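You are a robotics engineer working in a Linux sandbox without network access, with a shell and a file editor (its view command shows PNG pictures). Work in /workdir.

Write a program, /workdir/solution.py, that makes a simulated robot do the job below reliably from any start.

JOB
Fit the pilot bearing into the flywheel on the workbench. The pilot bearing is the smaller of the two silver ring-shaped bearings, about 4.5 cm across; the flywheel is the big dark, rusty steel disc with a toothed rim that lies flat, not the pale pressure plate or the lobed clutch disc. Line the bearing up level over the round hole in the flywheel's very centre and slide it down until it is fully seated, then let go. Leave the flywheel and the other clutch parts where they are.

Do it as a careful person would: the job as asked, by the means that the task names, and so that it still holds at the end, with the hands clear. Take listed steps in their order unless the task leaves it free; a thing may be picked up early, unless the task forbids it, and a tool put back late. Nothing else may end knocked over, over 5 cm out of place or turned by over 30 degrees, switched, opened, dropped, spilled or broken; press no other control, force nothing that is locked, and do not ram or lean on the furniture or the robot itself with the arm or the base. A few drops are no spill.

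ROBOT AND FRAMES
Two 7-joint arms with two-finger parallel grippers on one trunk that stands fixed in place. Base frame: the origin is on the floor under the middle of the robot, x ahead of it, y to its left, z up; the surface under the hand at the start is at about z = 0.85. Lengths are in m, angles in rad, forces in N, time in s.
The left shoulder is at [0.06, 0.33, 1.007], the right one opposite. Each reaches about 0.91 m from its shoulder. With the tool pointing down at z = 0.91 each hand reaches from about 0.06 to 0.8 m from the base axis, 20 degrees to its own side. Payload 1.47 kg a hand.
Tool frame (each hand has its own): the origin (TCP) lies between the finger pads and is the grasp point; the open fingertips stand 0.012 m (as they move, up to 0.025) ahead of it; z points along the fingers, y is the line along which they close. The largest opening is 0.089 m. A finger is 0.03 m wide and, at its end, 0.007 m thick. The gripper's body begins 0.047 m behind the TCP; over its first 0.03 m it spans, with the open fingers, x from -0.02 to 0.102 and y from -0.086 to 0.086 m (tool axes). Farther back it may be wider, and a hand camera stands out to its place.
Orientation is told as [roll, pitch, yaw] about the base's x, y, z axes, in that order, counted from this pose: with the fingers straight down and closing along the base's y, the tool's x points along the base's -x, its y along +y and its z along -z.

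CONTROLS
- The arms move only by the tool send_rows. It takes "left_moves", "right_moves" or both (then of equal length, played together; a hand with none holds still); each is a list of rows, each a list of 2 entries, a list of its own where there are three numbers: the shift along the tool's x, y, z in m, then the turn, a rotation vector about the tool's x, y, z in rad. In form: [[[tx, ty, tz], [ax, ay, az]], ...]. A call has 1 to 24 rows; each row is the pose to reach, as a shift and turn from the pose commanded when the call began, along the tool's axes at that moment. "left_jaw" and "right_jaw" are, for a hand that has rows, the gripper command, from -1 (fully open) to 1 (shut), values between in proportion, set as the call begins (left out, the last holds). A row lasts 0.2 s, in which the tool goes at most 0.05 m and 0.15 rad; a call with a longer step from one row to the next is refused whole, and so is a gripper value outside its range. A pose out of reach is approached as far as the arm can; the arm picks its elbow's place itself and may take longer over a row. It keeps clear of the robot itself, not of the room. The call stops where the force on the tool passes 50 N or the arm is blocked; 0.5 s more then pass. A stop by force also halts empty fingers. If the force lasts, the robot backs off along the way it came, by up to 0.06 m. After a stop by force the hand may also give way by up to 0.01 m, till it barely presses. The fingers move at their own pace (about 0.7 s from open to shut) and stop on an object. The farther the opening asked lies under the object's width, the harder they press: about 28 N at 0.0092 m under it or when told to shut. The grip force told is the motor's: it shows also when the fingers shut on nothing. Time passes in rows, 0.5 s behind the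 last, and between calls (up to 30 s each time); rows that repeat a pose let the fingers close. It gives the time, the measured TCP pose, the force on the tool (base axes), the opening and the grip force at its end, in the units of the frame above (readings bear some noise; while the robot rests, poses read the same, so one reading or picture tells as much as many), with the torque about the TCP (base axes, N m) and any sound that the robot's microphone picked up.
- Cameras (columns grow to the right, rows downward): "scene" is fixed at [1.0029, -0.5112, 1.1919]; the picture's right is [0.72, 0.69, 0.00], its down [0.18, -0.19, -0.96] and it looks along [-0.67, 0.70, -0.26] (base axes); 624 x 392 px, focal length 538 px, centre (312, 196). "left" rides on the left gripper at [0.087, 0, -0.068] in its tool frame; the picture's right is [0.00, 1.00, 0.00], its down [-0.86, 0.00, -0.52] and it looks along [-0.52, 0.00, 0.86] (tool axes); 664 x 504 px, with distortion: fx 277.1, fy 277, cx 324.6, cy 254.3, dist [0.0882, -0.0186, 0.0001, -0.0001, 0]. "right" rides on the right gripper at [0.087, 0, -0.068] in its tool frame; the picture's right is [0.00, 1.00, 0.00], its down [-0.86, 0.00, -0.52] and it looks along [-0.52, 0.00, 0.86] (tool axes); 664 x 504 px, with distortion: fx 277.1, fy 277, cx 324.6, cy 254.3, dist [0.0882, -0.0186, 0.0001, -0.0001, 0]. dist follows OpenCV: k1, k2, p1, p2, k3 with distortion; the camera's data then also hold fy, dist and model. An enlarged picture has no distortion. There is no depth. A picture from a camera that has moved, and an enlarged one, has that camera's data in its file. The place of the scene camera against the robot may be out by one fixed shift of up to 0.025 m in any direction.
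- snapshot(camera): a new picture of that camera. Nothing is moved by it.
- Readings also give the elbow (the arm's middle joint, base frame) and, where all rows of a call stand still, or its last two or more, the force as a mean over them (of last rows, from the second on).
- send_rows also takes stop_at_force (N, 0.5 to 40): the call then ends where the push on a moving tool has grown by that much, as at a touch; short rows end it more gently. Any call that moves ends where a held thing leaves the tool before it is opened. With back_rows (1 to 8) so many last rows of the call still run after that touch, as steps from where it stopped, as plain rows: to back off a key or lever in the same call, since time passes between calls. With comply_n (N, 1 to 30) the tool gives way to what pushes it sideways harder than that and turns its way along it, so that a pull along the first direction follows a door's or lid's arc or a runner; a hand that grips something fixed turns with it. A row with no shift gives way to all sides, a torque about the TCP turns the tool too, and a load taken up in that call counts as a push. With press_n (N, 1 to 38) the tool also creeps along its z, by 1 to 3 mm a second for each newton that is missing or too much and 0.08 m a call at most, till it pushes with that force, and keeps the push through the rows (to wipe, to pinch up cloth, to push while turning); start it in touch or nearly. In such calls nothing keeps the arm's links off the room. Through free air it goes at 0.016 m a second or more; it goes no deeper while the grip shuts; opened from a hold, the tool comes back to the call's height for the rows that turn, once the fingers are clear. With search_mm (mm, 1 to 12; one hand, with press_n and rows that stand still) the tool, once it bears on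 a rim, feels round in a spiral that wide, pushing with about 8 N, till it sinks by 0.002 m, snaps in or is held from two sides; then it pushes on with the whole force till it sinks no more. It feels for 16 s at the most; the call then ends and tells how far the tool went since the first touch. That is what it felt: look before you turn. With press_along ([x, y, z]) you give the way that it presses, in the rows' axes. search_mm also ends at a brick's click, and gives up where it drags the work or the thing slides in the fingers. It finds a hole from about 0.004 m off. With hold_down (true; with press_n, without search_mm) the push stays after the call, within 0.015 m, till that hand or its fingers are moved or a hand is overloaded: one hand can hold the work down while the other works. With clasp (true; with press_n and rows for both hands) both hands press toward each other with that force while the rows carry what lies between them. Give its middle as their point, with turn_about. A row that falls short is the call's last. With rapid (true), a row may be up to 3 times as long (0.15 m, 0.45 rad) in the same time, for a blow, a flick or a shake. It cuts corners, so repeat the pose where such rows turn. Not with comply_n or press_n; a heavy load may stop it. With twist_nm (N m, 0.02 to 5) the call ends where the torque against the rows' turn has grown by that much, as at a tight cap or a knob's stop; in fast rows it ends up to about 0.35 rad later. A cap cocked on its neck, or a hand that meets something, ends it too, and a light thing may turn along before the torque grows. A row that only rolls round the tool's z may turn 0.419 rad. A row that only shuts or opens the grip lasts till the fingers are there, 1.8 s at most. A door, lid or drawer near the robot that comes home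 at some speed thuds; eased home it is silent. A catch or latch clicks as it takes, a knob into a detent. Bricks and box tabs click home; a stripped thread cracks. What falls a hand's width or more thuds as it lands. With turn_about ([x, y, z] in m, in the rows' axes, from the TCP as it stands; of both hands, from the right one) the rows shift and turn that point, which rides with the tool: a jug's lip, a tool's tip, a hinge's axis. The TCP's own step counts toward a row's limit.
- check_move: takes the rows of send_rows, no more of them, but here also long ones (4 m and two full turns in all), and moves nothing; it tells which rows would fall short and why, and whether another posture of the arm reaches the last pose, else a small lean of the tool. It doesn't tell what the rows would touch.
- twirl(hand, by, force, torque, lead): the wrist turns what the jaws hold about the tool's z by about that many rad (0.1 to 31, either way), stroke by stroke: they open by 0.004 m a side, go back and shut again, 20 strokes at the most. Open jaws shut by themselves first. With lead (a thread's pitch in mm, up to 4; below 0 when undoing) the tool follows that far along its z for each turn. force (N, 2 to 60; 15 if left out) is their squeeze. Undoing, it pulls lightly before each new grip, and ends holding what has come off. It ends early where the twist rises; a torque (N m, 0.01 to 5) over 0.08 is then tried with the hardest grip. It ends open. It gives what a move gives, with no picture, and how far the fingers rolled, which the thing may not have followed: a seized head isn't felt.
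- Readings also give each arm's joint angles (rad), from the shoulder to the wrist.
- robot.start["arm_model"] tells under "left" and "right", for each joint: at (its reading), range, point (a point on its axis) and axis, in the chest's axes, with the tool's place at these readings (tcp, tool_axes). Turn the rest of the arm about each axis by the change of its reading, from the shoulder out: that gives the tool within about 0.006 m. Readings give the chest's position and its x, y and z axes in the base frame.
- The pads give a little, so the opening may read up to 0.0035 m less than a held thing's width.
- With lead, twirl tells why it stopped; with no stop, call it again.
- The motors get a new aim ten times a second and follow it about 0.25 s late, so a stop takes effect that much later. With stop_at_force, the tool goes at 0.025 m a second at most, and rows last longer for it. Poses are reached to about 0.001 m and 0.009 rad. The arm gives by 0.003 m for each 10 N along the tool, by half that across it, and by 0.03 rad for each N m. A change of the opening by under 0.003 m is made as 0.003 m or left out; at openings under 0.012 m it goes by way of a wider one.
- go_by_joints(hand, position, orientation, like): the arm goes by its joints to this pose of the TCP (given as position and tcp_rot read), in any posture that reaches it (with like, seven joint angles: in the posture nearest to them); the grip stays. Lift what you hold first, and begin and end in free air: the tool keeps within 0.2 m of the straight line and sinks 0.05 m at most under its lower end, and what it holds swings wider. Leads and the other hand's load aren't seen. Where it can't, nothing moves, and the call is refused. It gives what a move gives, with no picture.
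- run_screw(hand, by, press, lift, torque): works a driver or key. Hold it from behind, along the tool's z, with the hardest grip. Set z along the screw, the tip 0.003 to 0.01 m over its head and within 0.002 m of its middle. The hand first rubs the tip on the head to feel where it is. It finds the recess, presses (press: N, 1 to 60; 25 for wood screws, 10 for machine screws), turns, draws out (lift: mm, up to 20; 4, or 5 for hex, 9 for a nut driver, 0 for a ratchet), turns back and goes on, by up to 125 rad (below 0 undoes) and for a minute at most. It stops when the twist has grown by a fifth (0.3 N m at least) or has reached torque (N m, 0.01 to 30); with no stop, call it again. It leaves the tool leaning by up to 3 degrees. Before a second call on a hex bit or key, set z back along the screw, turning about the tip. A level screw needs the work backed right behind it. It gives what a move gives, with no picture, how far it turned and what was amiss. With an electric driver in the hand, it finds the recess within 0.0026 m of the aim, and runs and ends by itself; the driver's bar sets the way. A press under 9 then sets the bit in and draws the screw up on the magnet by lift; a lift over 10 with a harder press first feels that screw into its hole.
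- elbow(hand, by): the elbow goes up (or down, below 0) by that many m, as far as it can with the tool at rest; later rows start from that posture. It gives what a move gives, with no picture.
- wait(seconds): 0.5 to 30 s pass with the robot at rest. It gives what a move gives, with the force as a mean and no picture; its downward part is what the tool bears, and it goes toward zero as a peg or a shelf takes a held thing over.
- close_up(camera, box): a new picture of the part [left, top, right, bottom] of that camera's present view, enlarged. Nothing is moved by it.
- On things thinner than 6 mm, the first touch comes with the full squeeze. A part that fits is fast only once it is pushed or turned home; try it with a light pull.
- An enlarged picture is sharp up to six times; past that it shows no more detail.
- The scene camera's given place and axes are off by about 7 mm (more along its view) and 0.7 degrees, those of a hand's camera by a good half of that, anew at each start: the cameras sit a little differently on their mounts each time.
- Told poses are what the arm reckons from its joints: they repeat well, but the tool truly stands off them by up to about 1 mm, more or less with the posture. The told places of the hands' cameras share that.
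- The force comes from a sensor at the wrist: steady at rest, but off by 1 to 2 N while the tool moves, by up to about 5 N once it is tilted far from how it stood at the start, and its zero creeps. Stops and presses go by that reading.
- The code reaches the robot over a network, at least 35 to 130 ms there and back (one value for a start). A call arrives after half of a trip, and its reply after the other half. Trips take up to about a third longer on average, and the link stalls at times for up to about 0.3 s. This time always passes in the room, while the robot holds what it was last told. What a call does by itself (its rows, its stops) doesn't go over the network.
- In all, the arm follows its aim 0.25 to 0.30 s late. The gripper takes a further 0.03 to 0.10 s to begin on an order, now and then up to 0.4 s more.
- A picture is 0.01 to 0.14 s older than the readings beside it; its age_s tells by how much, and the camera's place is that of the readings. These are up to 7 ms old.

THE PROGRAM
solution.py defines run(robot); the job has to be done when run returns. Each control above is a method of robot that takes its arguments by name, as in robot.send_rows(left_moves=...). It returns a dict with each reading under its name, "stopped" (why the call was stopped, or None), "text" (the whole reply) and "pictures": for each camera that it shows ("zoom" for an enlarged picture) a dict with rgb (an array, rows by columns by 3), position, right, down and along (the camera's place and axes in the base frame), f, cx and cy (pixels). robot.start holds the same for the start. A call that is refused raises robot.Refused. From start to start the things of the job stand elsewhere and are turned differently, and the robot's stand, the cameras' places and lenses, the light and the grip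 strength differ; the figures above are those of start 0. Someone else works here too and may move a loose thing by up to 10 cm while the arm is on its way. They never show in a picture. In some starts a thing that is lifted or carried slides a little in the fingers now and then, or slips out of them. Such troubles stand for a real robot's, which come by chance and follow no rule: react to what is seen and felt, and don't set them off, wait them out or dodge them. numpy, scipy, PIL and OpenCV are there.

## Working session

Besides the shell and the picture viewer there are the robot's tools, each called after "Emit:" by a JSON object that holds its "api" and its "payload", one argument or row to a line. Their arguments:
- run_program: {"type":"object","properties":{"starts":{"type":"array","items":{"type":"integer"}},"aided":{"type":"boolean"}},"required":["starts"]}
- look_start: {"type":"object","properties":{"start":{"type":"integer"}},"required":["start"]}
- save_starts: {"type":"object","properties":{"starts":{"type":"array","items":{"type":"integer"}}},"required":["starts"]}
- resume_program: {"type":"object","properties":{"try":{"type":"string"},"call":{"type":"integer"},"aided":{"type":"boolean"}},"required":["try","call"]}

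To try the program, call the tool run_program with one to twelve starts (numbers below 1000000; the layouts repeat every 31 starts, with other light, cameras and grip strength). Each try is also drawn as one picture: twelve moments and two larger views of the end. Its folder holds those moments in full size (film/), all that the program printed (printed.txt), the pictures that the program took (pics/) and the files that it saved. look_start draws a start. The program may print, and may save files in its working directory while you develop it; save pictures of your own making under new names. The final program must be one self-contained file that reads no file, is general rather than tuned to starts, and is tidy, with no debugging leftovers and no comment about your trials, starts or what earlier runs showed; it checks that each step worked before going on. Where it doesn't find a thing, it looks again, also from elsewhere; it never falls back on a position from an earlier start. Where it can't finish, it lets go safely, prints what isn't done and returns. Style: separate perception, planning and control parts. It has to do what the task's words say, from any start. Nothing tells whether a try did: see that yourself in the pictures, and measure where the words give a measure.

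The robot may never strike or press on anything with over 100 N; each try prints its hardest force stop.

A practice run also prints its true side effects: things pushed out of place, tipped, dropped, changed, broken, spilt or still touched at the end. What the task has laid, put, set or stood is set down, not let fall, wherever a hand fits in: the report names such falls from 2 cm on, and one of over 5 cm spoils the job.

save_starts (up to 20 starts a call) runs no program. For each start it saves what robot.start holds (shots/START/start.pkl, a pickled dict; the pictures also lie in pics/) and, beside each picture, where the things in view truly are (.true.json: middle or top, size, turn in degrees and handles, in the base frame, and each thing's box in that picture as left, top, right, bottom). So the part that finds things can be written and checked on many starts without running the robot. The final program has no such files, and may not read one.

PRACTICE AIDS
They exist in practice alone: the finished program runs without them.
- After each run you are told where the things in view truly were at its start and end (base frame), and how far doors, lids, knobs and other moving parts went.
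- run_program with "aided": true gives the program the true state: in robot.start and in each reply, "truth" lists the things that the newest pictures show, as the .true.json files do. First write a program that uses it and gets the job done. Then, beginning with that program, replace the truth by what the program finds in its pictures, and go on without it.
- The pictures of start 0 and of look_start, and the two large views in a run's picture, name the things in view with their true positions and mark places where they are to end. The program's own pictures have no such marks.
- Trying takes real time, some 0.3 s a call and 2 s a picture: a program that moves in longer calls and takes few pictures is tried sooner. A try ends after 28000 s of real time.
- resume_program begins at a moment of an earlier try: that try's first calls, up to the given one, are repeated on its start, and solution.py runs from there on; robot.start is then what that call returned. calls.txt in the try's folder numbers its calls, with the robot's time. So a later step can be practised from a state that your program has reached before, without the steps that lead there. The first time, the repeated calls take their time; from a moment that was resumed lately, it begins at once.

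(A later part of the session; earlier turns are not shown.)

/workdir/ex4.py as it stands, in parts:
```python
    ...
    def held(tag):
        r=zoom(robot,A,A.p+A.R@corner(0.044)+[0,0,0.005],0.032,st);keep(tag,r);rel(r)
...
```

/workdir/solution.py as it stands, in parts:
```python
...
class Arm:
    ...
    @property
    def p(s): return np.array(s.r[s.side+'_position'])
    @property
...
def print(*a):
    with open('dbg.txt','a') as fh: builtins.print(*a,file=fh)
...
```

Emit:
{"api": "run_program", "payload": {
  "starts": [0]
}}

```text
start 0: the program ran to its end; ended at 12 s after 42 calls; force stops 0; side effects: none; picture: runs/011_start0/film.png
truly, at the start (base frame, m): pilot bearing middle [0.521, -0.124, 0.855], turned -13.0 degrees; flywheel's centre bore top [0.741, 0.054, 0.857], turned -90.0 degrees; cover bolt middle [0.62, 0.086, 0.884], turned -90.0 degrees; small washer middle [0.624, 0.21, 0.853], turned -90.0 degrees; plastic tag middle [0.63, 0.015, 0.851], turned -90.0 degrees; black card end middle [0.665, 0.218, 0.853], turned to 0.0 degrees (shut 0.0, open 150.0); plastic tag middle [0.631, -0.219, 0.851], turned -90.0 degrees; cover bolt middle [0.653, -0.034, 0.884], turned -90.0 degrees; cover bolt middle [0.709, 0.175, 0.884], turned -90.0 degrees; purple battery pack release button middle [0.723, 0.266, 0.895], slid to -0.0 (shut 0.0, open 0.003)
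truly, at the end (base frame, m): pilot bearing middle [0.521, -0.124, 0.855], turned -13.0 degrees; flywheel's centre bore top [0.741, 0.054, 0.857], turned -90.0 degrees; cover bolt middle [0.62, 0.086, 0.884], turned -90.0 degrees; cover bolt middle [0.709, 0.175, 0.884], turned -90.0 degrees; small washer middle [0.624, 0.21, 0.853], turned -90.0 degrees; cover bolt middle [0.653, -0.034, 0.884], turned -90.0 degrees; plastic tag middle [0.63, 0.015, 0.851], turned -90.0 degrees; black card end middle [0.665, 0.218, 0.853], turned to 0.0 degrees (shut 0.0, open 150.0); purple battery pack release button middle [0.723, 0.266, 0.895], slid to -0.0 (shut 0.0, open 0.003); flywheel middle [0.741, 0.054, 0.875], turned -90.0 degrees; flattened wiper sleeve middle [0.73, 0.216, 0.853], turned -90.0 degrees; oily cardboard middle [0.765, 0.075, 0.851], turned -90.0 degrees; purple battery pack middle [0.769, 0.256, 0.878], turned -102.0 degrees; cover bolt middle [0.829, 0.143, 0.884], turned -90.0 degrees; black card end middle [0.797, 0.215, 0.853], turned to 0.0 degrees (shut 0.0, open 150.0); cardboard sheet middle [0.775, -0.037, 0.855], turned -90.0 degrees
truly, parts that move: black card end turns from 0 (shut) to 150 (open) degrees: 0 at the start, 0 to 0 on the way, 0 at the end; purple battery pack release button slides from 0 (shut) to 3 (open) mm: -0 at the start, -0 to -0 on the way, -0 at the end; black card end turns from 0 (shut) to 150 (open) degrees: 0 at the start, 0 to 0 on the way, 0 at the end; black card end turns from 0 (shut) to 150 (open) degrees: 0 at the start, 0 to 0 on the way, 0 at the end
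```

```bash
cd /workdir && cut -c1-700 runs/011_start0/dbg.txt
```

```text
park t 2.5 [0.2997, -0.5004, 1.1705] [0.004, -0.002, 0.0] F [0.0, 0.5, 0.2] T [-0.06, 0.0, -0.01] op 0.0887 0.1 q [1.058, -1.089, -0.642, 1.866, -0.681, 2.143, -2.834] None []
gbj t 7.3 [0.5505, 0.1204, 1.0997] [0.002, 0.522, 2.846] F [-0.1, 0.1, 0.6] T [0.01, 0.03, 0.0] op 0.0887 0.1 q [0.408, -0.194, 0.014, 2.068, -0.086, 0.75, 0.173] None []
{'stopped': None, 'text': 'every row is in reach', 'every row is in reach': '', 'pictures': {}}
{'stopped': None, 'text': 'left hand would fall short: row 1, 2 (row 1: the arm is stretched; short by 0.127 m and 0.052 rad; no clear posture reaches the last pose from here)', 'left hand would fall short': 'row 1, 2 (row 1: the arm is stretched; short by 0.127 m and 0.052 rad; no clear posture reaches the last pose from here)', 'pictures': {}}
{'stopped': None, 'text': "left hand would fall short: row 2 (row 2: the arm would meet the robot's body; short by 0.097 m and 0.0 rad; no clear posture reaches the last pose from here; it does with the tool turned by [-0.122, 0.209, -0.07] rad about the base axes)", 'left hand would fall short': "row 2 (row 2: the arm would meet the robot's body; short by 0.097 m and 0.0 rad; no clear posture reaches the last pose from here; it does with the tool turned by [-0.122, 0.209, -0.07] rad about the base axes)", 'pictures': {}}
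0.26 0.3 [(0, 'left hand would fall short: row 2 (row 2: joint 2, 4 at its '), (0.6, 'every row is in reach'), (-0.6, 'every row is in reach')]
0.3 0.3 [(0, 'every row is in reach'), (0.6, 'every row is in reach'), (-0.6, 'every row is in reach')]
0.34 0.3 [(0, 'every row is in reach'), (0.6, 'every row is in reach'), (-0.6, 'every row is in reach')]
0.26 0.2 [(0, 'every row is in reach'), (0.6, 'every row is in reach'), (-0.6, 'every row is in reach')]
0.26 0.1 [(0, 'every row is in reach'), (0.6, 'every row is in reach'), (-0.6, 'every row is in reach')]
0.26 0 [(0, 'every row is in reach'), (0.6, 'every row is in reach'), (-0.6, 'every row is in reach')]
0.26 -0.1 [(0, 'every row is in reach'), (0.6, 'every row is in reach'), (-0.6, 'every row is in reach')]
0.28 -0.2 [(0, 'every row is in reach'), (0.6, 'every row is in reach'), (-0.6, 'every row is in reach')]
0.3 -0.3 [(0, 'every row is in reach'), (0.6, 'every row is in reach'), (-0.6, 'every row is in reach')]
0.45 -0.32 [(0, 'every row is in reach'), (0.6, 'every row is in reach'), (-0.6, 'every row is in reach')]
0.4 0.4 [(0, 'every row is in reach'), (0.6, 'every row is in reach'), (-0.6, 'every row is in reach')]
0.5 0.42 [(0, 'every row is in reach'), (0.6, 'every row is in reach'), (-0.6, 'every row is in reach')]
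```

```bash
cd /workdir && cat > src/00_head.py <<'E'
"""Fit the pilot bearing into the centre bore of the flywheel.

One hand does the job. It leans outward, with its camera on the far side: so it reaches the
flywheel, and the camera looks almost straight down. The fingers take the bearing by the upper
part of its wall, lead the lower part into the bore, let it slide home and press it onto its seat.

The parts of this file: dimensions, perception, planning, control, and the job itself.
Lengths are in m, angles in rad, forces in N; places are in the base frame unless said otherwise.
"""
from dataclasses import dataclass

import cv2
import numpy as np
from scipy.ndimage import gaussian_filter1d
from scipy.optimize import least_squares
from scipy.spatial.transform import Rotation

# --------------------------------------------------------------------------------------------
# Dimensions and geometry
# --------------------------------------------------------------------------------------------

AHEAD, LEFT, UP = np.eye(3)
BENCH_Z = 0.85  # roughly; the heights that matter are seen and felt
BENCH_MIDDLE = np.array([0.45, 0.0, BENCH_Z])

BEARING_RADIUS = 0.022
BEARING_HEIGHT = 0.011

FLYWHEEL_RADIUS = 0.137
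FLYWHEEL_HEIGHT = 0.034  # of its rusty face, over the bench
RECESS_RADIUS = 0.0666  # the lip between that face and the sunken hub
HUB_DEPTH = 0.0100  # the hub's top, under the lip
BORE_DEPTH = 0.0170  # the bearing's seat, under the hub's top
BORE_RADIUS = 0.0225
HOLE_RING_RADIUS = 0.050  # the hub's outer ring of holes
HOLE_COUNT = 13

SHOULDERS = {"left": np.array([0.06, 0.33, 1.007]), "right": np.array([0.06, -0.33, 1.007])}
ARM_LENGTH = 0.6495  # from the shoulder to the wrist, stretched
WRIST = np.array([-0.076, 0.0, -0.246])  # in the tool frame
FULL_OPENING = 0.0887
FINGER_WIDTH = 0.030


def unit(vector):
    return vector / np.linalg.norm(vector)


def horizontal(heading):
    return np.array([np.cos(heading), np.sin(heading), 0.0])


def heading_of(vector):
    return float(np.arctan2(vector[1], vector[0]))


def flat(vector):
    return vector * [1.0, 1.0, 0.0]


def flat_distance(a, b):
    return float(np.linalg.norm(flat(a - b)))


def at_height(point, z):
    return flat(point) + z * UP


def plane_axes(normal):
    first = unit(np.cross(LEFT, normal))
    return first, np.cross(normal, first)


@dataclass
class Pose:
    """The tool's place, and its axes as columns."""

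    position: np.ndarray
    axes: np.ndarray

    def point(self, local):
        return self.position + self.axes @ local

    def local(self, point):
        return self.axes.T @ (point - self.position)

    def shifted(self, shift):
        return Pose(self.position + shift, self.axes)

    def turned(self, rotation_vector, about):
        turn = Rotation.from_rotvec(rotation_vector).as_matrix()
        return Pose(about + turn @ (self.position - about), turn @ self.axes)


@dataclass
class Disc:
    """A round part: the middle and normal of the bearing's top face or of the flywheel's lip."""

    centre: np.ndarray
    normal: np.ndarray
    support: float = 0.0  # the share of its edges that a picture showed where they should be

    @property
    def tilt(self):
        return float(np.arccos(np.clip(self.normal[2], -1.0, 1.0)))

    def under(self, depth):
        return self.centre - depth * self.normal


E
cat > src/10_perception.py <<'E'
# --------------------------------------------------------------------------------------------
# Perception
# --------------------------------------------------------------------------------------------


@dataclass
class Pattern:
    """The concentric edges by which a round part is known."""

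    edges: tuple  # each a radius, and how red, green and blue change outward (None: anyhow)
    beside_glare: bool  # then contrast is taken as a ratio, so that highlights count for little
    least_support: float


BRIGHTER, DARKER, RUSTIER = (1 / 3,) * 3, (-1 / 3,) * 3, (1.5, 0.0, -0.9)
BEARING_RACES = Pattern(((0.00847, None), (0.01154, DARKER), (0.01810, BRIGHTER), (0.02096, None)),
                        beside_glare=False, least_support=0.45)
FLYWHEEL_LIP = Pattern(((RECESS_RADIUS, RUSTIER),), beside_glare=True, least_support=0.38)


class View:
    """A picture with its camera; `shift` corrects the camera's told place."""

    def __init__(self, picture, shift=0.0):
        self.position = np.asarray(picture["position"], float) + shift
        self.axes = np.array([picture["right"], picture["down"], picture["along"]], float)
        self.focal = np.array([picture["f"], picture.get("fy", picture["f"])], float)
        self.middle = np.array([picture["cx"], picture["cy"]], float)
        self.distortion = picture.get("dist")
        self.image = np.asarray(picture["rgb"], np.float32) + 20.0
        self.size = np.array(self.image.shape[1::-1])
        self._blurred = {}

    def project(self, points):
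        local = (np.asarray(points) - self.position) @ self.axes.T
        depth = np.maximum(local[..., 2], 1e-3)
        x, y = local[..., 0] / depth, local[..., 1] / depth
        if self.distortion is not None:
            k1, k2, p1, p2, k3 = self.distortion
            r2 = np.minimum(x * x + y * y, 2.5)
            gain = 1 + r2 * (k1 + r2 * (k2 + r2 * k3))
            x, y = (x * gain + 2 * p1 * x * y + p2 * (r2 + 2 * x * x),
                    y * gain + 2 * p2 * x * y + p1 * (r2 + 2 * y * y))
        return np.stack([x, y], -1) * self.focal + self.middle

    def pixel_size(self, point):
        return float(np.linalg.norm(point - self.position) / self.focal[0])

    def along_sight(self, point, scale):
        return self.position + scale * (point - self.position)

    def sample(self, points, blur=0.6):
        """The colour at a 2-D array of points; NaN outside the picture."""
        blur = round(blur, 1)
        if blur not in self._blurred:
            self._blurred[blur] = cv2.GaussianBlur(self.image, (0, 0), blur)
        pixels = self.project(points).astype(np.float32)
        return cv2.remap(self._blurred[blur], pixels[..., 0], pixels[..., 1], cv2.INTER_LINEAR,
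                         borderValue=(np.nan,) * 3)

    def rectify(self, centre, normal, half, cell):
        """The plane's square of that half width, seen from straight above, and its points."""
        steps = np.arange(-round(half / cell), round(half / cell) + 1) * cell
        first, second = plane_axes(normal)
        points = centre + steps[None, :, None] * first + steps[:, None, None] * second
        return self.sample(points, max(0.5, 0.5 * cell / self.pixel_size(centre))), points


def edge_directions(patch, floor):
    """Per cell, the edge's normal at double angle; near length 1 if steeper than `floor`."""
    gy, gx = np.gradient(np.log(patch), axis=(0, 1))
    field = np.stack([(gx * gx - gy * gy).mean(2), (2 * gx * gy).mean(2)], -1)
    strength = (gx * gx + gy * gy).mean(2)[..., None]
    return np.nan_to_num(field / (strength + floor ** 2)).astype(np.float32)


def ring_kernel(radii, width, cell):
    """What edge_directions gives for circles of these radii, each blurred to that width."""
    reach = int((max(radii) + 2 * width) / cell)
    y, x = np.mgrid[-reach:reach + 1, -reach:reach + 1] * cell
    distance, angle = np.hypot(x, y), np.arctan2(y, x)
    weight = sum(np.exp(-0.5 * ((distance - r) / width) ** 2) / r for r in radii)
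    kernel = np.stack([weight * np.cos(2 * angle), weight * np.sin(2 * angle)], -1)
    return (kernel / weight.sum()).astype(np.float32)


def ring_scores(field, kernel):
    return sum(cv2.filter2D(field[..., k], -1, kernel[..., k], borderType=cv2.BORDER_CONSTANT)
               for k in range(2))


def peaks(scores, points, count, spacing, least):
    """The highest scores with their places, at least `spacing` apart."""
    scores = scores.copy()
    found = []
    while len(found) < count and scores.max() > least:
        place = points[np.unravel_index(np.argmax(scores), scores.shape)]
        found.append((scores.max(), place))
        scores[np.linalg.norm(points - place, axis=-1) < spacing] = -1.0
    return found


def best_first(scored, count):
    return [item for _, item in sorted(scored, key=lambda pair: -pair[0])[:count]]


def trace_edges(view, disc, pattern, window, count=120):
    """Searches across the pattern's circles.

    Gives the rays to the edges met, the radii of their circles, and how many were looked for.
    """
    first, second = plane_axes(disc.normal)
    angles = np.arange(count) * 2 * np.pi / count
    outward = np.outer(np.cos(angles), first) + np.outer(np.sin(angles), second)
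    step = 0.5 * view.pixel_size(disc.centre)
    smooth = max(1.5, window / step / 8)
    inner = int(np.ceil(window / step))
    outer = inner + int(3 * smooth)
    offsets = np.arange(-outer, outer + 1) * step
    rays, radii, in_view = [], [], 0
    for radius, change in pattern.edges:
        profiles = view.sample(disc.centre + outward[:, None] * (radius + offsets)[None, :, None])
        if pattern.beside_glare:
            profiles = np.log(profiles)
        else:
            profiles /= profiles.mean((1, 2), keepdims=True)
        slopes = gaussian_filter1d(profiles, smooth, axis=1, order=1) * smooth
        slopes = slopes[:, outer - inner:outer + inner + 1]
        strength = slopes @ change if change else np.sqrt((slopes ** 2).mean(2))
        seen = np.isfinite(strength).all(1)
        in_view += seen.sum()
        strength = np.nan_to_num(strength)
        best = np.argmax(strength, 1)
        rows = np.flatnonzero(seen & (best > 0) & (best < 2 * inner) & (strength.max(1) > 0.012))
        left, top, right = (strength[rows, best[rows] + k] for k in (-1, 0, 1))
        fine = 0.5 * (left - right) / np.minimum(left - 2 * top + right, -1e-9)
        found = radius + (best[rows] + fine - inner) * step
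        rays.append(disc.centre + outward[rows] * found[:, None] - view.position)
        radii.append(np.full(len(rows), radius))
    sought = max(in_view, 0.6 * count * len(pattern.edges))
    return np.concatenate(rays), np.concatenate(radii), sought


def refine_disc(view, disc, pattern, window, level):
    """Fits a round part's pose to the edges within `window` of where they are expected."""
    pixel = view.pixel_size(disc.centre)
    rays, radii, sought = trace_edges(view, disc, pattern, max(window, 2 * pixel))
    if len(rays) < 30:
        return Disc(disc.centre, disc.normal)
    first, second = plane_axes(disc.normal)

    def pose(x):
        normal = disc.normal if level else unit(disc.normal + x[3] * first + x[4] * second)
        return disc.centre + 1e-3 * x[:3], normal

    def misses_in_mm(x):
        centre, normal = pose(x)
        sight = centre - view.position
        hits = rays * ((sight @ normal) / (rays @ normal))[:, None]
        return 1e3 * (np.linalg.norm(hits - sight, axis=1) - radii)

    x = least_squares(misses_in_mm, np.zeros(3 if level else 5), loss="cauchy", max_nfev=20,
                      f_scale=1e3 * max(window / 6, pixel / 3)).x
    agreeing = np.abs(misses_in_mm(x)) < 1e3 * max(0.00012, 0.5 * pixel)
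    fitted = Disc(*pose(x), support=agreeing.sum() / sought)
    run_away = np.linalg.norm(fitted.centre - disc.centre) > 0.04 or fitted.tilt > 1.2
    return Disc(disc.centre, disc.normal) if run_away else fitted


def fit_disc(view, starts, pattern, windows, level=False):
    """The best fit from these starts, each refined within ever narrower windows, or None."""
    fits = []
    for disc in starts:
        for window in windows:
            disc = refine_disc(view, disc, pattern, window, level)
        fits.append(disc)
    best = max(fits, key=lambda fit: fit.support)
    return best if best.support > pattern.least_support else None


def tilted_normals(about, most, step):
    """Normals round `about`, out to the angle `most`, some `step` apart."""
    first, second = plane_axes(about)
    normals = [about]
    for tilt in np.arange(step, most + 1e-6, step):
        for angle in np.linspace(0, 2 * np.pi, round(2 * np.pi * np.sin(tilt) / step), False):
            aside = np.cos(angle) * first + np.sin(angle) * second
            normals.append(np.cos(tilt) * about + np.sin(tilt) * aside)
    return normals


def bearing_candidates(views, around, half, count):
    """Places on the bench or the flywheel that look like rings of the bearing's size."""
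    cell = 0.001
    kernel = ring_kernel([0.0075, 0.0115, 0.018, 0.0215], 0.0015, cell)
    found = []
    for view in views:
        for base in (BENCH_Z, BENCH_Z + FLYWHEEL_HEIGHT - HUB_DEPTH / 2):
            patch, points = view.rectify(at_height(around, base + BEARING_HEIGHT), UP, half, cell)
            scores = ring_scores(edge_directions(patch, 0.04), kernel)
            found += peaks(scores, points, count, 0.025, 0.15)
    return best_first(found, count)


def measure_bearing(view, guess, reach):
    """The bearing, if it lies within `reach` of the disc `guess`; else None."""
    cell = 0.0005
    windows = (0.0013, 0.0009, 0.0006, 0.0005)
    kernel = ring_kernel([radius for radius, _ in BEARING_RACES.edges], 0.0005, cell)
    best = None
    for most_tilt in (0.0, 0.8):
        starts = []
        for normal in tilted_normals(guess.normal, most_tilt, 0.19):
            for scale in np.arange(0.84, 1.161, 0.04):
                centre = view.along_sight(guess.centre, scale)
                patch, points = view.rectify(centre, normal, reach + BEARING_RADIUS, cell)
                scores = ring_scores(edge_directions(patch, 0.02), kernel)
                scores[np.linalg.norm(points - centre, axis=-1) > reach] = -1.0
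                starts += [(score, Disc(place, normal))
                           for score, place in peaks(scores, points, 1, reach, -1.0)]
        starts = best_first(starts, 3)
        best = fit_disc(view, starts, BEARING_RACES, windows)
        if best is not None:
            # Circles look much the same when their normal is mirrored in the line of sight.
            sight = unit(view.position - best.centre)
            mirrored = Disc(best.centre, 2 * (best.normal @ sight) * sight - best.normal)
            best = fit_disc(view, [best, mirrored], BEARING_RACES, windows[2:]) or best
            if best.support > 0.6:
                break
    return best


def measure_flywheel(view, guess):
    """The flywheel's lip, which is concentric with the bore, if it is near `guess`; else None."""
    starts = [Disc(view.along_sight(guess, scale), UP) for scale in (1.0, 0.92, 1.08)]
    windows = (0.008, 0.004, 0.002, 0.001, 0.0006)
    fits = [fit_disc(view, starts, FLYWHEEL_LIP, windows[first:], level=True) for first in (0, 2)]
    return max((fit for fit in fits if fit), key=lambda fit: fit.support, default=None)


def hole_ring_share(view, disc):
    """How much of the pattern round the hub repeats as often as the flywheel's holes do."""
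    angles = np.arange(256) * 2 * np.pi / 256
    outward = np.stack([np.cos(angles), np.sin(angles), 0 * angles], -1)
    radii = HOLE_RING_RADIUS + np.linspace(-0.003, 0.003, 5)
    ring = view.sample(disc.under(HUB_DEPTH) + outward[:, None] * radii[None, :, None])
    power = (np.abs(np.fft.rfft(np.log(ring).mean(1), axis=0)) ** 2).sum(1)
    holes = sum(power[k * HOLE_COUNT - 1:k * HOLE_COUNT + 2].sum() for k in (1, 2))
    return float(np.nan_to_num(holes / power[6:3 * HOLE_COUNT - 1].sum()))


def detect_flywheel(view, around, half=0.35):
    """The flywheel, told from the other discs by its lip and its ring of holes, or None."""
    cell = 0.002
    patch, points = view.rectify(at_height(around, BENCH_Z + FLYWHEEL_HEIGHT), UP, half, cell)
    kernel = ring_kernel([BORE_RADIUS, RECESS_RADIUS, 0.108], 0.003, cell)
    scores = ring_scores(edge_directions(patch, 0.05), kernel)
    for _, place in peaks(scores, points, 4, 0.06, 0.12):
        lip = measure_flywheel(view, place)
        if lip and lip.support > 0.55 and hole_ring_share(view, lip) > 0.55:
            return lip
    return None


def solve_camera_shift(sightings):
    """From (tool axes, place seen) of one fixed point: how far the camera sits off, in the tool's
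    axes, and the largest miss that is left."""
    matrix = np.vstack([np.hstack([np.eye(3), -axes]) for axes, _ in sightings])
    seen = np.concatenate([place for _, place in sightings])
    solution = np.linalg.lstsq(matrix, seen, rcond=None)[0]
    return solution[3:], float(np.abs(matrix @ solution - seen).max())


E
cat > src/20_planning.py <<'E'
# --------------------------------------------------------------------------------------------
# Planning
# --------------------------------------------------------------------------------------------

LEANS = np.radians([22, 25, 28, 31, 34])  # the least that reaches is best for the grip
SWINGS = (0.0, 0.5, -0.5, 1.0, -1.0, 1.5, -1.5)  # headings, from the one straight off the shoulder
READY_JOINTS = (0.5, -0.05, 0.0, 2.0, 0.0, 0.7, 0.0)

APPROACH_OPENING = 0.064
GRIP_OPENING = 2 * BEARING_RADIUS
RELEASE_OPENING = 0.056
PRESS_OPENING = 0.014

GRIP_HEIGHT = 0.004  # so much of the bearing stays free under the fingers, to go into the bore
GRIP_SETBACK = 0.003  # the fingers' lowest corner lies so far behind the bearing's middle
TRAVEL_Z = BENCH_Z + 0.11  # the fingertips clear all that lies on the bench
CAMERA_SETBACK = 0.053  # with the fingers' corner so far behind a point, the camera is over it


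def side_sign(side):
    return 1.0 if side == "left" else -1.0


def other_side(side):
    return "right" if side == "left" else "left"


def finger_corner(opening):
    """The lowest corner of the leaning fingers, in the tool frame: they swing out as they shut."""
    swing = 0.035465 - (FULL_OPENING - opening) / 2
    return np.array([-FINGER_WIDTH / 2, 0.0, np.sqrt(0.055 ** 2 - swing ** 2) - 0.03004])


def leaning_axes(heading, lean):
    """The tool's axes with the fingers pointing down and, by `lean`, toward `heading`."""
    return Rotation.from_euler("ZY", [heading, -lean]).as_matrix() @ np.diag([1.0, -1.0, -1.0])


def hand_pose(side, point, lean, opening=GRIP_OPENING, setback=GRIP_SETBACK, swing=0.0):
    """The pose that puts the fingers' lowest corners `setback` behind `point`, at its height."""
    heading = heading_of(point - SHOULDERS[side]) + swing
    axes = leaning_axes(heading, lean)
    return Pose(point - setback * horizontal(heading) - axes @ finger_corner(opening), axes)


def drawn_back(pose, rise):
    """The pose moved back along the fingers until it is `rise` higher."""
    return pose.shifted(pose.axes[:, 2] * rise / pose.axes[2, 2])


def within_reach(side, pose, margin):
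    return np.linalg.norm(pose.point(WRIST) - SHOULDERS[side]) < ARM_LENGTH - margin


def least_lean(side, places):
    """The least lean at which this arm can work at all the places, or None."""
    for lean in LEANS:
        poses = [hand_pose(side, place + 0.02 * UP, lean) for place in places]
        if all(within_reach(side, pose, 0.012) for pose in poses):
            return lean
    return None


def choose_arm(present, places):
    """The side and the lean to work with at these places, or None; changes arms only to gain."""
    options = [(side, least_lean(side, places)) for side in (present, other_side(present))]
    return min((o for o in options if o[1] is not None), key=lambda o: o[1], default=None)


def parking_pose(side, pose):
    """Out of the other arm's way, with the hand turned as it is."""
    sign = side_sign(side)
    return Pose(np.array([0.30, sign * max(0.5, sign * pose.position[1]), 1.17]), pose.axes)


def ready_pose(side):
    sign = side_sign(side)
    return Pose(np.array([0.55, sign * 0.12, 1.10]), leaning_axes(-sign * 0.3, np.radians(30)))


def survey_poses(side):
    """Poses from which the camera sees the far part of the bench."""
    for y in side_sign(side) * np.array([0.08, 0.26, -0.08]):
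        for x in (0.58, 0.48):
            place = np.array([x, y, 1.07])
            yield Pose(place, leaning_axes(heading_of(place - SHOULDERS[side]), np.radians(30)))


def calibration_poses(side, target, lean):
    """Poses that point at the target from the same distance, rolled and leaned differently."""
    heading = heading_of(target - SHOULDERS[side])
    for more_lean, roll in ((0.45, 0.0), (0.0, -1.0), (0.0, 1.0), (0.0, 0.0)):
        axes = leaning_axes(heading, lean + more_lean)
        pose = Pose(target - 0.1 * axes[:, 2], axes)
        yield pose.turned(roll * axes[:, 2], target)


def lookout_pose(side, place, height):
    """A pose with the camera over the place, or as near to it as the arm reaches."""
    place = at_height(place, BENCH_Z + height)
    pose = hand_pose(side, place, LEANS[0], setback=CAMERA_SETBACK)
    outward = unit(flat(place - SHOULDERS[side]))
    while not within_reach(side, pose, 0.015):
        pose = pose.shifted(-0.005 * outward)
    return pose


def search_places(last_seen, flywheel):
    """Where to look for the bearing, and from how high: its last place first, then all round."""
    grid = [BENCH_MIDDLE + y * LEFT for y in (0.0, 0.22, -0.22)]
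    near_flywheel = [flywheel.centre - 0.08 * AHEAD + y * LEFT for y in (0.0, 0.15, -0.15)]
    return ([(last_seen, 0.11), (last_seen - 0.05 * AHEAD, 0.2), (flywheel.centre, 0.11)]
            + [(place, 0.2) for place in grid + near_flywheel])


def front_of(flywheel):
    """A place on the free strip of the bench, between the robot and the flywheel."""
    return at_height(flywheel.centre, BENCH_Z) - (FLYWHEEL_RADIUS + 0.085) * AHEAD


def carry_path(start, flywheel):
    """Places for the bearing's underside from `start` to over the bore, as low as is safe."""
    over_bore = flywheel.centre + 0.023 * UP
    front = front_of(flywheel)
    if flat_distance(start, flywheel.centre) < FLYWHEEL_RADIUS + BEARING_RADIUS:
        return [at_height(start, max(over_bore[2], start[2] + 0.01)), over_bore]
    if start[0] > front[0] + 0.05:
        high = TRAVEL_Z - 0.015
        return [at_height(start, high), at_height(over_bore, high), over_bore]
    low = 0.025 * UP
    return [start + low, front + low, at_height(front, over_bore[2]) + 0.04 * AHEAD, over_bore]


def rim_rise(bearing):
    """How far the tilted bearing's rim lies over and under its middle."""
    return BEARING_RADIUS * np.sin(bearing.tilt)


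def bore_offset(bearing, flywheel):
    """From the middle of the bore's mouth to the middle of the bearing's underside."""
    return bearing.under(BEARING_HEIGHT) - flywheel.under(HUB_DEPTH)


def has_entered(bearing, flywheel):
    """Whether the bearing's underside is inside the bore all round, so that the bore guides it."""
    offset = bore_offset(bearing, flywheel)
    return np.linalg.norm(flat(offset)) < 0.0025 and offset[2] + rim_rise(bearing) < -0.001


def is_seated(bearing, flywheel):
    gap = bore_offset(bearing, flywheel)[2] + BORE_DEPTH
    return has_entered(bearing, flywheel) and gap < 0.002 and bearing.tilt < 0.12


def hover_pose(side, pose, bearing, flywheel, gap):
    """The pose that holds the bearing level and centred, `gap` over the bore's mouth."""
    underside = bearing.under(BEARING_HEIGHT)
    levelling = np.cross(bearing.normal, UP) if bearing.tilt > 0.02 else np.zeros(3)
    for share in (1.0, 0.75, 0.5, 0.25, 0.0):
        lift = (gap + (1 - share) * rim_rise(bearing)) * UP
        target = pose.turned(share * levelling, underside)
        target = target.shifted(lift - bore_offset(bearing, flywheel))
        if within_reach(side, target, 0.004):
            break
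    return target


E
cat > src/30_control.py <<'E'
# --------------------------------------------------------------------------------------------
# Control
# --------------------------------------------------------------------------------------------

ZERO_AXES = np.diag([-1.0, 1.0, -1.0])  # the tool's axes where its orientation reads zero
MOST_ROWS = 24
STILL = [[0.0, 0.0, 0.0], [0.0, 0.0, 0.0]]


class Hand:
    """One arm, with its gripper, its camera and its latest readings."""

    def __init__(self, robot, side):
        self.robot, self.side = robot, side
        self._read(robot.start)
        self._first_view, self._first_pose = View(robot.start["pictures"][side]), self.pose
        self.camera_shift = np.zeros(3)  # from its told to its true place, in the tool's axes
        self.calibrated = False

    def _read(self, reply):
        turn = Rotation.from_euler("xyz", reply[f"{self.side}_tcp_rot"]).as_matrix()
        self.pose = Pose(np.array(reply[f"{self.side}_position"], float), turn @ ZERO_AXES)
        self.opening = reply[f"{self.side}_opening"]
        self.stopped = reply.get("stopped")

    def _send(self, rows, **options):
        self._read(self.robot.send_rows(**{f"{self.side}_moves": rows}, **options))

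    def _step_to(self, target):
        turn = Rotation.from_matrix(self.pose.axes.T @ target.axes).as_rotvec()
        return self.pose.local(target.position), turn

    @property
    def fingertip(self):
        return self.pose.point(finger_corner(self.opening))

    @property
    def holds_bearing(self):
        return abs(self.opening - GRIP_OPENING) < 0.005

    def look(self):
        picture = self.robot.snapshot(camera=self.side)["pictures"][self.side]
        return View(picture, self.pose.axes @ self.camera_shift)

    def look_at(self, point, radius):
        """An enlarged view of what lies within `radius` of the point."""
        view = self._first_view
        seen = self._first_pose.point(self.pose.local(point) - self.camera_shift)
        depth = max((seen - view.position) @ view.axes[2], 0.05)
        half = np.minimum(view.size / view.size[1] * view.focal[0] * radius / depth, view.size / 2)
        middle = np.clip(view.project(seen), half, view.size - half)
        box = [int(edge) for edge in (*(middle - half), *(middle + half))]
        picture = self.robot.close_up(camera=self.side, box=box)["pictures"]["zoom"]
        return View(picture, self.pose.axes @ self.camera_shift)

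    def can_reach(self, poses):
        rows = [[part.tolist() for part in self._step_to(pose)] for pose in poses]
        return "fall short" not in self.robot.check_move(**{f"{self.side}_moves": rows})["text"]

    def move(self, target, step=0.035, **options):
        """Goes straight to the pose, `step` a row. False if something stopped it."""
        for _ in range(12):
            shift, turn = self._step_to(target)
            count = int(max(np.linalg.norm(shift) / step, np.linalg.norm(turn) / 0.12)) + 1
            rows = [[(shift * k / count).tolist(), (turn * k / count).tolist()]
                    for k in [*range(1, count + 1), count]]
            self._send(rows[:MOST_ROWS], **options)
            if self.stopped or count <= MOST_ROWS:
                break
        return not self.stopped

    def settle(self, target):
        """Goes to the pose, and aims again while the readings show the hand off it."""
        for _ in range(4):
            if not self.move(target, step=0.01):
                return False
            if np.linalg.norm(self.pose.position - target.position) < 0.00035:
                break
        return True

    def feel(self, target, step=0.002, force=3.0):
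        """Goes gently toward the pose. True if it touched something on the way."""
        return not self.move(target, step, stop_at_force=force)

    def rise_to(self, z):
        """Draws the fingers out straight up, then back along themselves, to that height."""
        rise = z - self.fingertip[2]
        if rise > 0.005:
            self.move(self.pose.shifted(min(rise, 0.025) * UP), step=0.015)
        if rise > 0.03:
            self.move(drawn_back(self.pose, rise - 0.025))

    def travel(self, target):
        """Goes to a high pose over all that lies on the bench."""
        self.rise_to(TRAVEL_Z)
        return self.move(target)

    def swing_to(self, target):
        """Goes to the pose by its joints, into the posture that the arm works in."""
        turn = Rotation.from_matrix(target.axes @ ZERO_AXES).as_euler("xyz")
        self._read(self.robot.go_by_joints(hand=self.side, position=target.position.tolist(),
                                           orientation=turn.tolist(), like=list(READY_JOINTS)))

    def set_opening(self, opening):
        jaw = float(np.clip(1 - 2 * opening / FULL_OPENING, -1.0, 1.0))
        self._send([STILL] * 4, **{f"{self.side}_jaw": jaw})

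    def pause(self):
        self._read(self.robot.wait(seconds=1.0))

    def search_down(self):
        """Feels round, pressing lightly, until what the fingers hold sinks in."""
        down = self.pose.axes.T @ -UP
        self._send([STILL] * 3, press_n=4, search_mm=3, press_along=down.tolist())


E
cat > src/40_job.py <<'E'
# --------------------------------------------------------------------------------------------
# The job
# --------------------------------------------------------------------------------------------

MOST_ROUNDS = 14


class NotDone(Exception):
    """The job can't be finished; the text tells why."""


class Job:
    def __init__(self, robot):
        self.robot = robot
        self.hands = {side: Hand(robot, side) for side in SHOULDERS}
        self.hand = None
        self.lean = LEANS[0]
        self.flywheel = None
        self.last_seen = None  # where the bearing was last
        self.held = None  # the bearing in the tool frame, while the fingers hold it
        self.blocked = 0  # how often in a row the fingers couldn't get at the bearing

    def do(self):
        views = [View(self.robot.start["pictures"][side]) for side in self.hands]
        self.last_seen = (bearing_candidates(views, BENCH_MIDDLE, 0.45, 1) or [BENCH_MIDDLE])[0]
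        self.deploy("left" if self.last_seen[1] > 0 else "right")
        self.get_ready()
        bearing = None
        for _ in range(MOST_ROUNDS):
            bearing = bearing or self.find_bearing()
            if flat_distance(bearing.centre, self.flywheel.centre) < BEARING_RADIUS / 2:
                pressed = self.press_home(bearing)
                bearing = self.inspect_bore()
                if pressed and bearing and is_seated(bearing, self.flywheel):
                    return
                continue
            if self.get_ready() and self.pick_up(bearing) and self.carry() and self.insert():
                self.let_go()
                bearing = self.inspect_bore()
            else:
                self.empty_hand()
                bearing = None
        raise NotDone("it would not go in")

    # Getting ready

    def deploy(self, side):
        """Parks the other arm, brings this one out and finds the flywheel with its camera."""
        idle, self.hand = self.hands[other_side(side)], self.hands[side]
        idle.rise_to(1.14)
        idle.move(parking_pose(idle.side, idle.pose))
        self.hand.move(Pose(at_height(self.hand.pose.position, 1.16), self.hand.pose.axes))
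        self.hand.swing_to(ready_pose(side))
        self.find_flywheel()

    def get_ready(self):
        """Chooses arm and lean for where the things lie. False if that changed the arm."""
        choice = choose_arm(self.hand.side, [self.last_seen, self.flywheel.centre])
        if choice is None:
            raise NotDone("neither arm reaches both it and the flywheel")
        side, self.lean = choice
        same_arm = side == self.hand.side
        if not same_arm:
            self.deploy(side)
        if not self.hand.calibrated:
            self.calibrate_camera()
        return same_arm

    def calibrate_camera(self):
        """Learns where the hand's camera truly sits, by looking at the flywheel from four sides."""
        hand = self.hand
        for _ in range(2):
            sightings = []
            for pose in calibration_poses(hand.side, self.flywheel.centre, self.lean):
                hand.move(pose)
                view = hand.look_at(self.flywheel.centre, 0.085)
                lip = measure_flywheel(view, self.flywheel.centre)
                if lip:
                    sightings.append((hand.pose.axes, lip.centre))
            if len(sightings) == 4:
                shift, miss = solve_camera_shift(sightings)
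                if miss < 0.002:
                    hand.camera_shift += shift
                    self.flywheel = Disc(sightings[-1][1] + hand.pose.axes @ shift, UP)
                    break
            self.find_flywheel()
        hand.calibrated = True

    # Looking

    def find_flywheel(self):
        for pose in survey_poses(self.hand.side):
            self.hand.travel(pose)
            self.flywheel = detect_flywheel(self.hand.look(), pose.position + 0.1 * AHEAD)
            if self.flywheel:
                return
        raise NotDone("the flywheel wasn't found")

    def find_bearing(self):
        hand = self.hand
        for place, height in search_places(self.last_seen, self.flywheel):
            hand.travel(lookout_pose(hand.side, place, height))
            if hand.opening < 0.08:
                hand.set_opening(FULL_OPENING)
            for guess in bearing_candidates([hand.look()], place, 0.3, 4):
                bearing = self.see_bearing(Disc(guess, UP))
                if bearing:
                    return bearing
        raise NotDone("it wasn't found")

    def see_bearing(self, guess, reach=0.012):
        """The bearing, from a close look at where it should be; None if it isn't there."""
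        view = self.hand.look_at(guess.centre, BEARING_RADIUS + reach + 0.006)
        bearing = measure_bearing(view, guess, reach)
        if bearing is None or not -0.005 < bearing.centre[2] - BENCH_Z < 0.13:
            return None
        self.last_seen = bearing.centre
        return bearing

    def see_held(self):
        """The bearing in the fingers; None if they don't hold it any more."""
        pose = self.hand.pose
        guess = Disc(pose.point(self.held.centre), pose.axes @ self.held.normal)
        self.last_seen = guess.centre
        bearing = self.see_bearing(guess, 0.006) if self.hand.holds_bearing else None
        if bearing:
            self.held = Disc(pose.local(bearing.centre), pose.axes.T @ bearing.normal)
        return bearing

    def see_flywheel(self):
        """Measures the flywheel anew from where the hand is. False if it isn't there."""
        lip = measure_flywheel(self.hand.look_at(self.flywheel.centre, 0.08), self.flywheel.centre)
        self.flywheel = lip or self.flywheel
        return lip is not None

    def inspect_bore(self):
        """Looks straight into the bore; gives the bearing if it is in or on it."""
        hand = self.hand
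        place = self.flywheel.centre + 0.035 * UP
        hand.rise_to(place[2] - 0.012)
        hand.move(hand_pose(hand.side, place, self.lean, setback=CAMERA_SETBACK))
        self.see_flywheel()
        return self.see_bearing(Disc(self.flywheel.under(HUB_DEPTH), UP))

    # Handling

    def pick_up(self, bearing):
        """Takes the bearing by the upper part of its wall. False if the fingers didn't get it."""
        hand = self.hand
        swing = self.free_swing(bearing)

        def pose_at(height, opening=APPROACH_OPENING):
            point = at_height(bearing.under(BEARING_HEIGHT / 2), height)
            return hand_pose(hand.side, point, self.lean, opening, swing=swing)

        near = pose_at(bearing.centre[2] + rim_rise(bearing) + 0.012)
        hand.travel(drawn_back(near, max(0.02, TRAVEL_Z - bearing.centre[2] - 0.012)))
        hand.set_opening(APPROACH_OPENING)
        self.blocked += 1
        if hand.feel(near, step=0.005, force=4.0):
            return False
        bearing = self.see_bearing(bearing)
        if bearing is None:
            self.blocked = 0
            return False
        underside = bearing.under(BEARING_HEIGHT)[2]
        hand.move(pose_at(hand.fingertip[2]))
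        touched = hand.feel(pose_at(underside - 0.004))
        floor = hand.fingertip[2]
        if touched and abs(floor - underside) < 0.004 and bearing.tilt < 0.05:
            hand.camera_shift[2] += (floor - underside) / hand.pose.axes[2, 2]
            bearing, underside = Disc(at_height(bearing.centre, floor + BEARING_HEIGHT), UP), floor
        if floor > underside + GRIP_HEIGHT + 0.001:
            return False
        self.blocked = 0
        bearing = self.see_bearing(bearing, 0.007)
        if bearing is None:
            return False
        hand.settle(pose_at(max(underside + GRIP_HEIGHT, floor + 0.001), GRIP_OPENING))
        hand.set_opening(0.0)
        self.held = Disc(hand.pose.local(bearing.centre), hand.pose.axes.T @ bearing.normal)
        return self.see_held() is not None

    def free_swing(self, bearing):
        """A heading from which the arm reaches the bearing; another one after each blocked try."""
        hand = self.hand
        poses = {swing: hand_pose(hand.side, bearing.under(BEARING_HEIGHT), self.lean, swing=swing)
                 for swing in np.roll(SWINGS, -self.blocked)}
        for swing, pose in poses.items():
            if hand.can_reach([drawn_back(pose, 0.1), pose]):
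                return swing
        raise NotDone("it lies out of reach")

    def carry_along(self, path):
        """Takes the bearing's underside along these places. False if it left the fingers."""
        hand = self.hand
        lift = path[0] - hand.pose.point(self.held.under(BEARING_HEIGHT))
        poses = [hand.pose.shifted(lift[2] * UP)]
        poses += [hand_pose(hand.side, place + GRIP_HEIGHT * UP, self.lean) for place in path[1:]]
        for pose in poses:
            arrived = hand.move(pose, step=0.02)
            self.last_seen = hand.fingertip
            if not (arrived and hand.holds_bearing):
                return False
        return True

    def carry(self):
        start = self.hand.pose.point(self.held.under(BEARING_HEIGHT))
        return self.carry_along(carry_path(start, self.flywheel))

    def line_up(self):
        """Holds the bearing level and centred just over the bore. False if that can't be done."""
        hand = self.hand
        for _ in range(4):
            bearing = self.see_held()
            if bearing is None or not self.see_flywheel():
                return False
            offset = bore_offset(bearing, self.flywheel)
            if np.linalg.norm(flat(offset)) < 0.0003 and offset[2] < 0.005:
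                break
            hand.settle(hover_pose(hand.side, hand.pose, bearing, self.flywheel, 0.0025))
        return True

    def insert(self):
        """Leads the bearing into the bore as far as the fingers can. True once the bore has it."""
        hand = self.hand

        def entered():
            bearing = self.see_held()
            return bearing and self.see_flywheel() and has_entered(bearing, self.flywheel)

        for attempt in range(4):
            if not self.line_up():
                return False
            hand.feel(hand.pose.shifted(-0.016 * UP), step=0.001, force=2.5)
            if entered():
                return True
            if attempt > 0 and hand.holds_bearing:
                hand.search_down()
                if entered():
                    return True
            hand.move(hand.pose.shifted(0.004 * UP))
        return False

    def let_go(self):
        self.hand.set_opening(RELEASE_OPENING)
        self.held = None

    def press_home(self, bearing):
        """Presses on the bearing in the bore. True if the fingertips came down to its seat."""
        hand = self.hand
        seated_top = self.flywheel.under(HUB_DEPTH + BORE_DEPTH - BEARING_HEIGHT)
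        hand.set_opening(PRESS_OPENING)
        pose = hand_pose(hand.side, seated_top, self.lean, PRESS_OPENING, setback=0.004)
        hand.move(pose.shifted((bearing.centre[2] + rim_rise(bearing) + 0.008 - seated_top[2]) * UP))
        touched = hand.feel(pose.shifted(-0.008 * UP), step=0.001, force=8.0)
        gap = hand.fingertip[2] - seated_top[2]
        hand.rise_to(self.flywheel.centre[2] + 0.02)
        hand.set_opening(RELEASE_OPENING)
        return touched and gap < 0.003

    def empty_hand(self):
        """If the fingers still hold the bearing, lays it down on the bench before the flywheel."""
        hand = self.hand
        if self.held is None:
            return
        hand.pause()
        if hand.holds_bearing:
            start = hand.pose.point(self.held.under(BEARING_HEIGHT))
            if self.carry_along(return_path(start, self.flywheel)):
                hand.feel(hand.pose.shifted(-0.04 * UP), step=0.002)
                self.last_seen = hand.fingertip
        self.let_go()

    def withdraw(self):
        if self.hand is not None:
            self.empty_hand()
            self.hand.travel(ready_pose(self.hand.side))
            self.hand.set_opening(FULL_OPENING)


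def run(robot):
    job = Job(robot)
    try:
        job.do()
        print("The pilot bearing is seated in the flywheel.")
    except (NotDone, robot.Refused) as trouble:
        print(f"Not done: the pilot bearing isn't seated in the flywheel ({trouble}).")
    try:
        job.withdraw()
    except robot.Refused as trouble:
        print(f"Not done: the hand isn't clear of the work ({trouble}).")
E
python3 - <<'E'
s=open('/workdir/src/20_planning.py').read()
s=s.replace('''def rim_rise(bearing):''','''def return_path(start, flywheel):
    """Places for the bearing's underside from `start` to over a free spot of the bench."""
    front = front_of(flywheel)
    low = 0.025 * UP
    if start[0] < front[0] + 0.01:
        return [at_height(start, BENCH_Z) + low]
    high = max(start[2], carry_path(start, flywheel)[1][2], flywheel.centre[2] + 0.028)
    return [at_height(start, high), at_height(front, high), front + low]


def rim_rise(bearing):''')
open('/workdir/src/20_planning.py','w').write(s)
E
cat > shim.py <<'E'


# ---- development shim ----
import functools, time as _time
_S = {"depth": 0, "t": 0, "truth": None, "n": 0}
def _log(*a):
    with open("dbg.txt", "a") as fh: print(f"[{_S['n']:3d} {_S['t']:5.1f}]", " " * _S["depth"], *a, file=fh)
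def _f(v):
    if isinstance(v, Disc): return f"D({_f(v.centre)} tilt {np.degrees(v.tilt):.1f}@{np.degrees(heading_of(v.normal)):.0f} s{v.support:.2f})"
    if isinstance(v, Pose): return "P" + _f(v.position)
    if isinstance(v, np.ndarray): return "(" + " ".join(f"{1e3*x:.1f}" for x in v) + ")"
    if isinstance(v, (list, tuple)): return "[" + ",".join(_f(x) for x in v) + "]"
    if isinstance(v, float): return f"{v:.4f}"
    return str(v)
def _wrap(cls, name, enter=False, extra=None):
    fn = getattr(cls, name)
    @functools.wraps(fn)
    def w(self, *a, **k):
        if enter: _log(">", name); _S["depth"] += 1
        try: r = fn(self, *a, **k)
        finally:
            if enter: _S["depth"] -= 1
        _log(name, "=", _f(r), extra(self, r) if extra else "")
        return r
    setattr(cls, name, w)
def _tb(self, r):
    t = [t for t in _S["truth"] or [] if t["name"] == "pilot bearing"]
    return f"true {t[0]['centre']} {t[0]['tilt']}" if t else ""
def _held(self, r):
    if not r: return f"op {self.hand.opening}"
    d = self.hand.fingertip - r.under(BEARING_HEIGHT); u = unit(flat(self.hand.pose.axes[:, 0]))
    return f"free {1e3*d@r.normal:.1f} back {-1e3*d@u:.1f} off {_f(bore_offset(r, self.flywheel))} op {self.hand.opening} " + _tb(self, r)
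for _n in ("deploy", "find_bearing", "pick_up", "carry", "insert", "press_home", "empty_hand", "inspect_bore", "withdraw"):
    if hasattr(Job, _n): _wrap(Job, _n, True)
_wrap(Job, "calibrate_camera", False, lambda s, r: f"{s.hand.side} shift {_f(s.hand.camera_shift)} fly {_f(s.flywheel)} lean {np.degrees(s.lean):.0f}")
_wrap(Job, "find_flywheel", False, lambda s, r: _f(s.flywheel))
_sb = Job.see_bearing
def _see_bearing(self, guess, reach=0.012):
    r = _sb(self, guess, reach)
    if reach != 0.006: _log("see_bearing", _f(guess.centre), "->", _f(r), _tb(self, r))
    return r
Job.see_bearing = _see_bearing
_wrap(Job, "see_held", False, _held)
_wrap(Job, "see_flywheel", False, lambda s, r: _f(s.flywheel))
_wrap(Hand, "feel", False, lambda s, r: f"tip {_f(s.fingertip)} F {_S['F'][s.side]} {str(s.stopped)[:60]}")
_wrap(Hand, "search_down", False, lambda s, r: f"tip {_f(s.fingertip)} {s.stopped}")
_scs = solve_camera_shift
def solve_camera_shift(s):
    r = _scs(s); _log("calib", _f(r[0]), f"miss {1e3*r[1]:.2f}"); return r
class _Robot:
    def __init__(s, r): s.r = r; s.start = r.start; s.Refused = r.Refused
    def __getattr__(s, name):
        def call(**k):
            try: r = getattr(s.r, name)(**k)
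            except s.Refused as e: _log("REFUSED", name, e); raise
            _S["n"] += 1; _S["t"] = r.get("t", _S["t"])
            if r.get("pictures"): _S["truth"] = r.get("truth")
            if "left_contact_force" in r: _S["F"] = {k: r[k + "_contact_force"] for k in SHOULDERS}
            if r.get("stopped") and "stop_at_force" not in k: _log("STOPPED", name, r["stopped"])
            for l in r["text"].split("\n"):
                if any(w in l for w in ("sound", "thud", "short")): _log("TEXT", l[:200])
            return r
        return call
_run = run
def run(robot):
    _run(_Robot(robot)); _log("cpu", _time.process_time())
E
cat > mk.sh <<'E'
#!/bin/sh
cd /workdir
cat src/00_head.py src/10_perception.py src/20_planning.py src/30_control.py src/40_job.py > solution.py
[ "$1" = final ] || cat shim.py $1 >> solution.py
python3 -c "import solution"
E
chmod +x mk.sh && ./mk.sh
```

```text
(no output)
```

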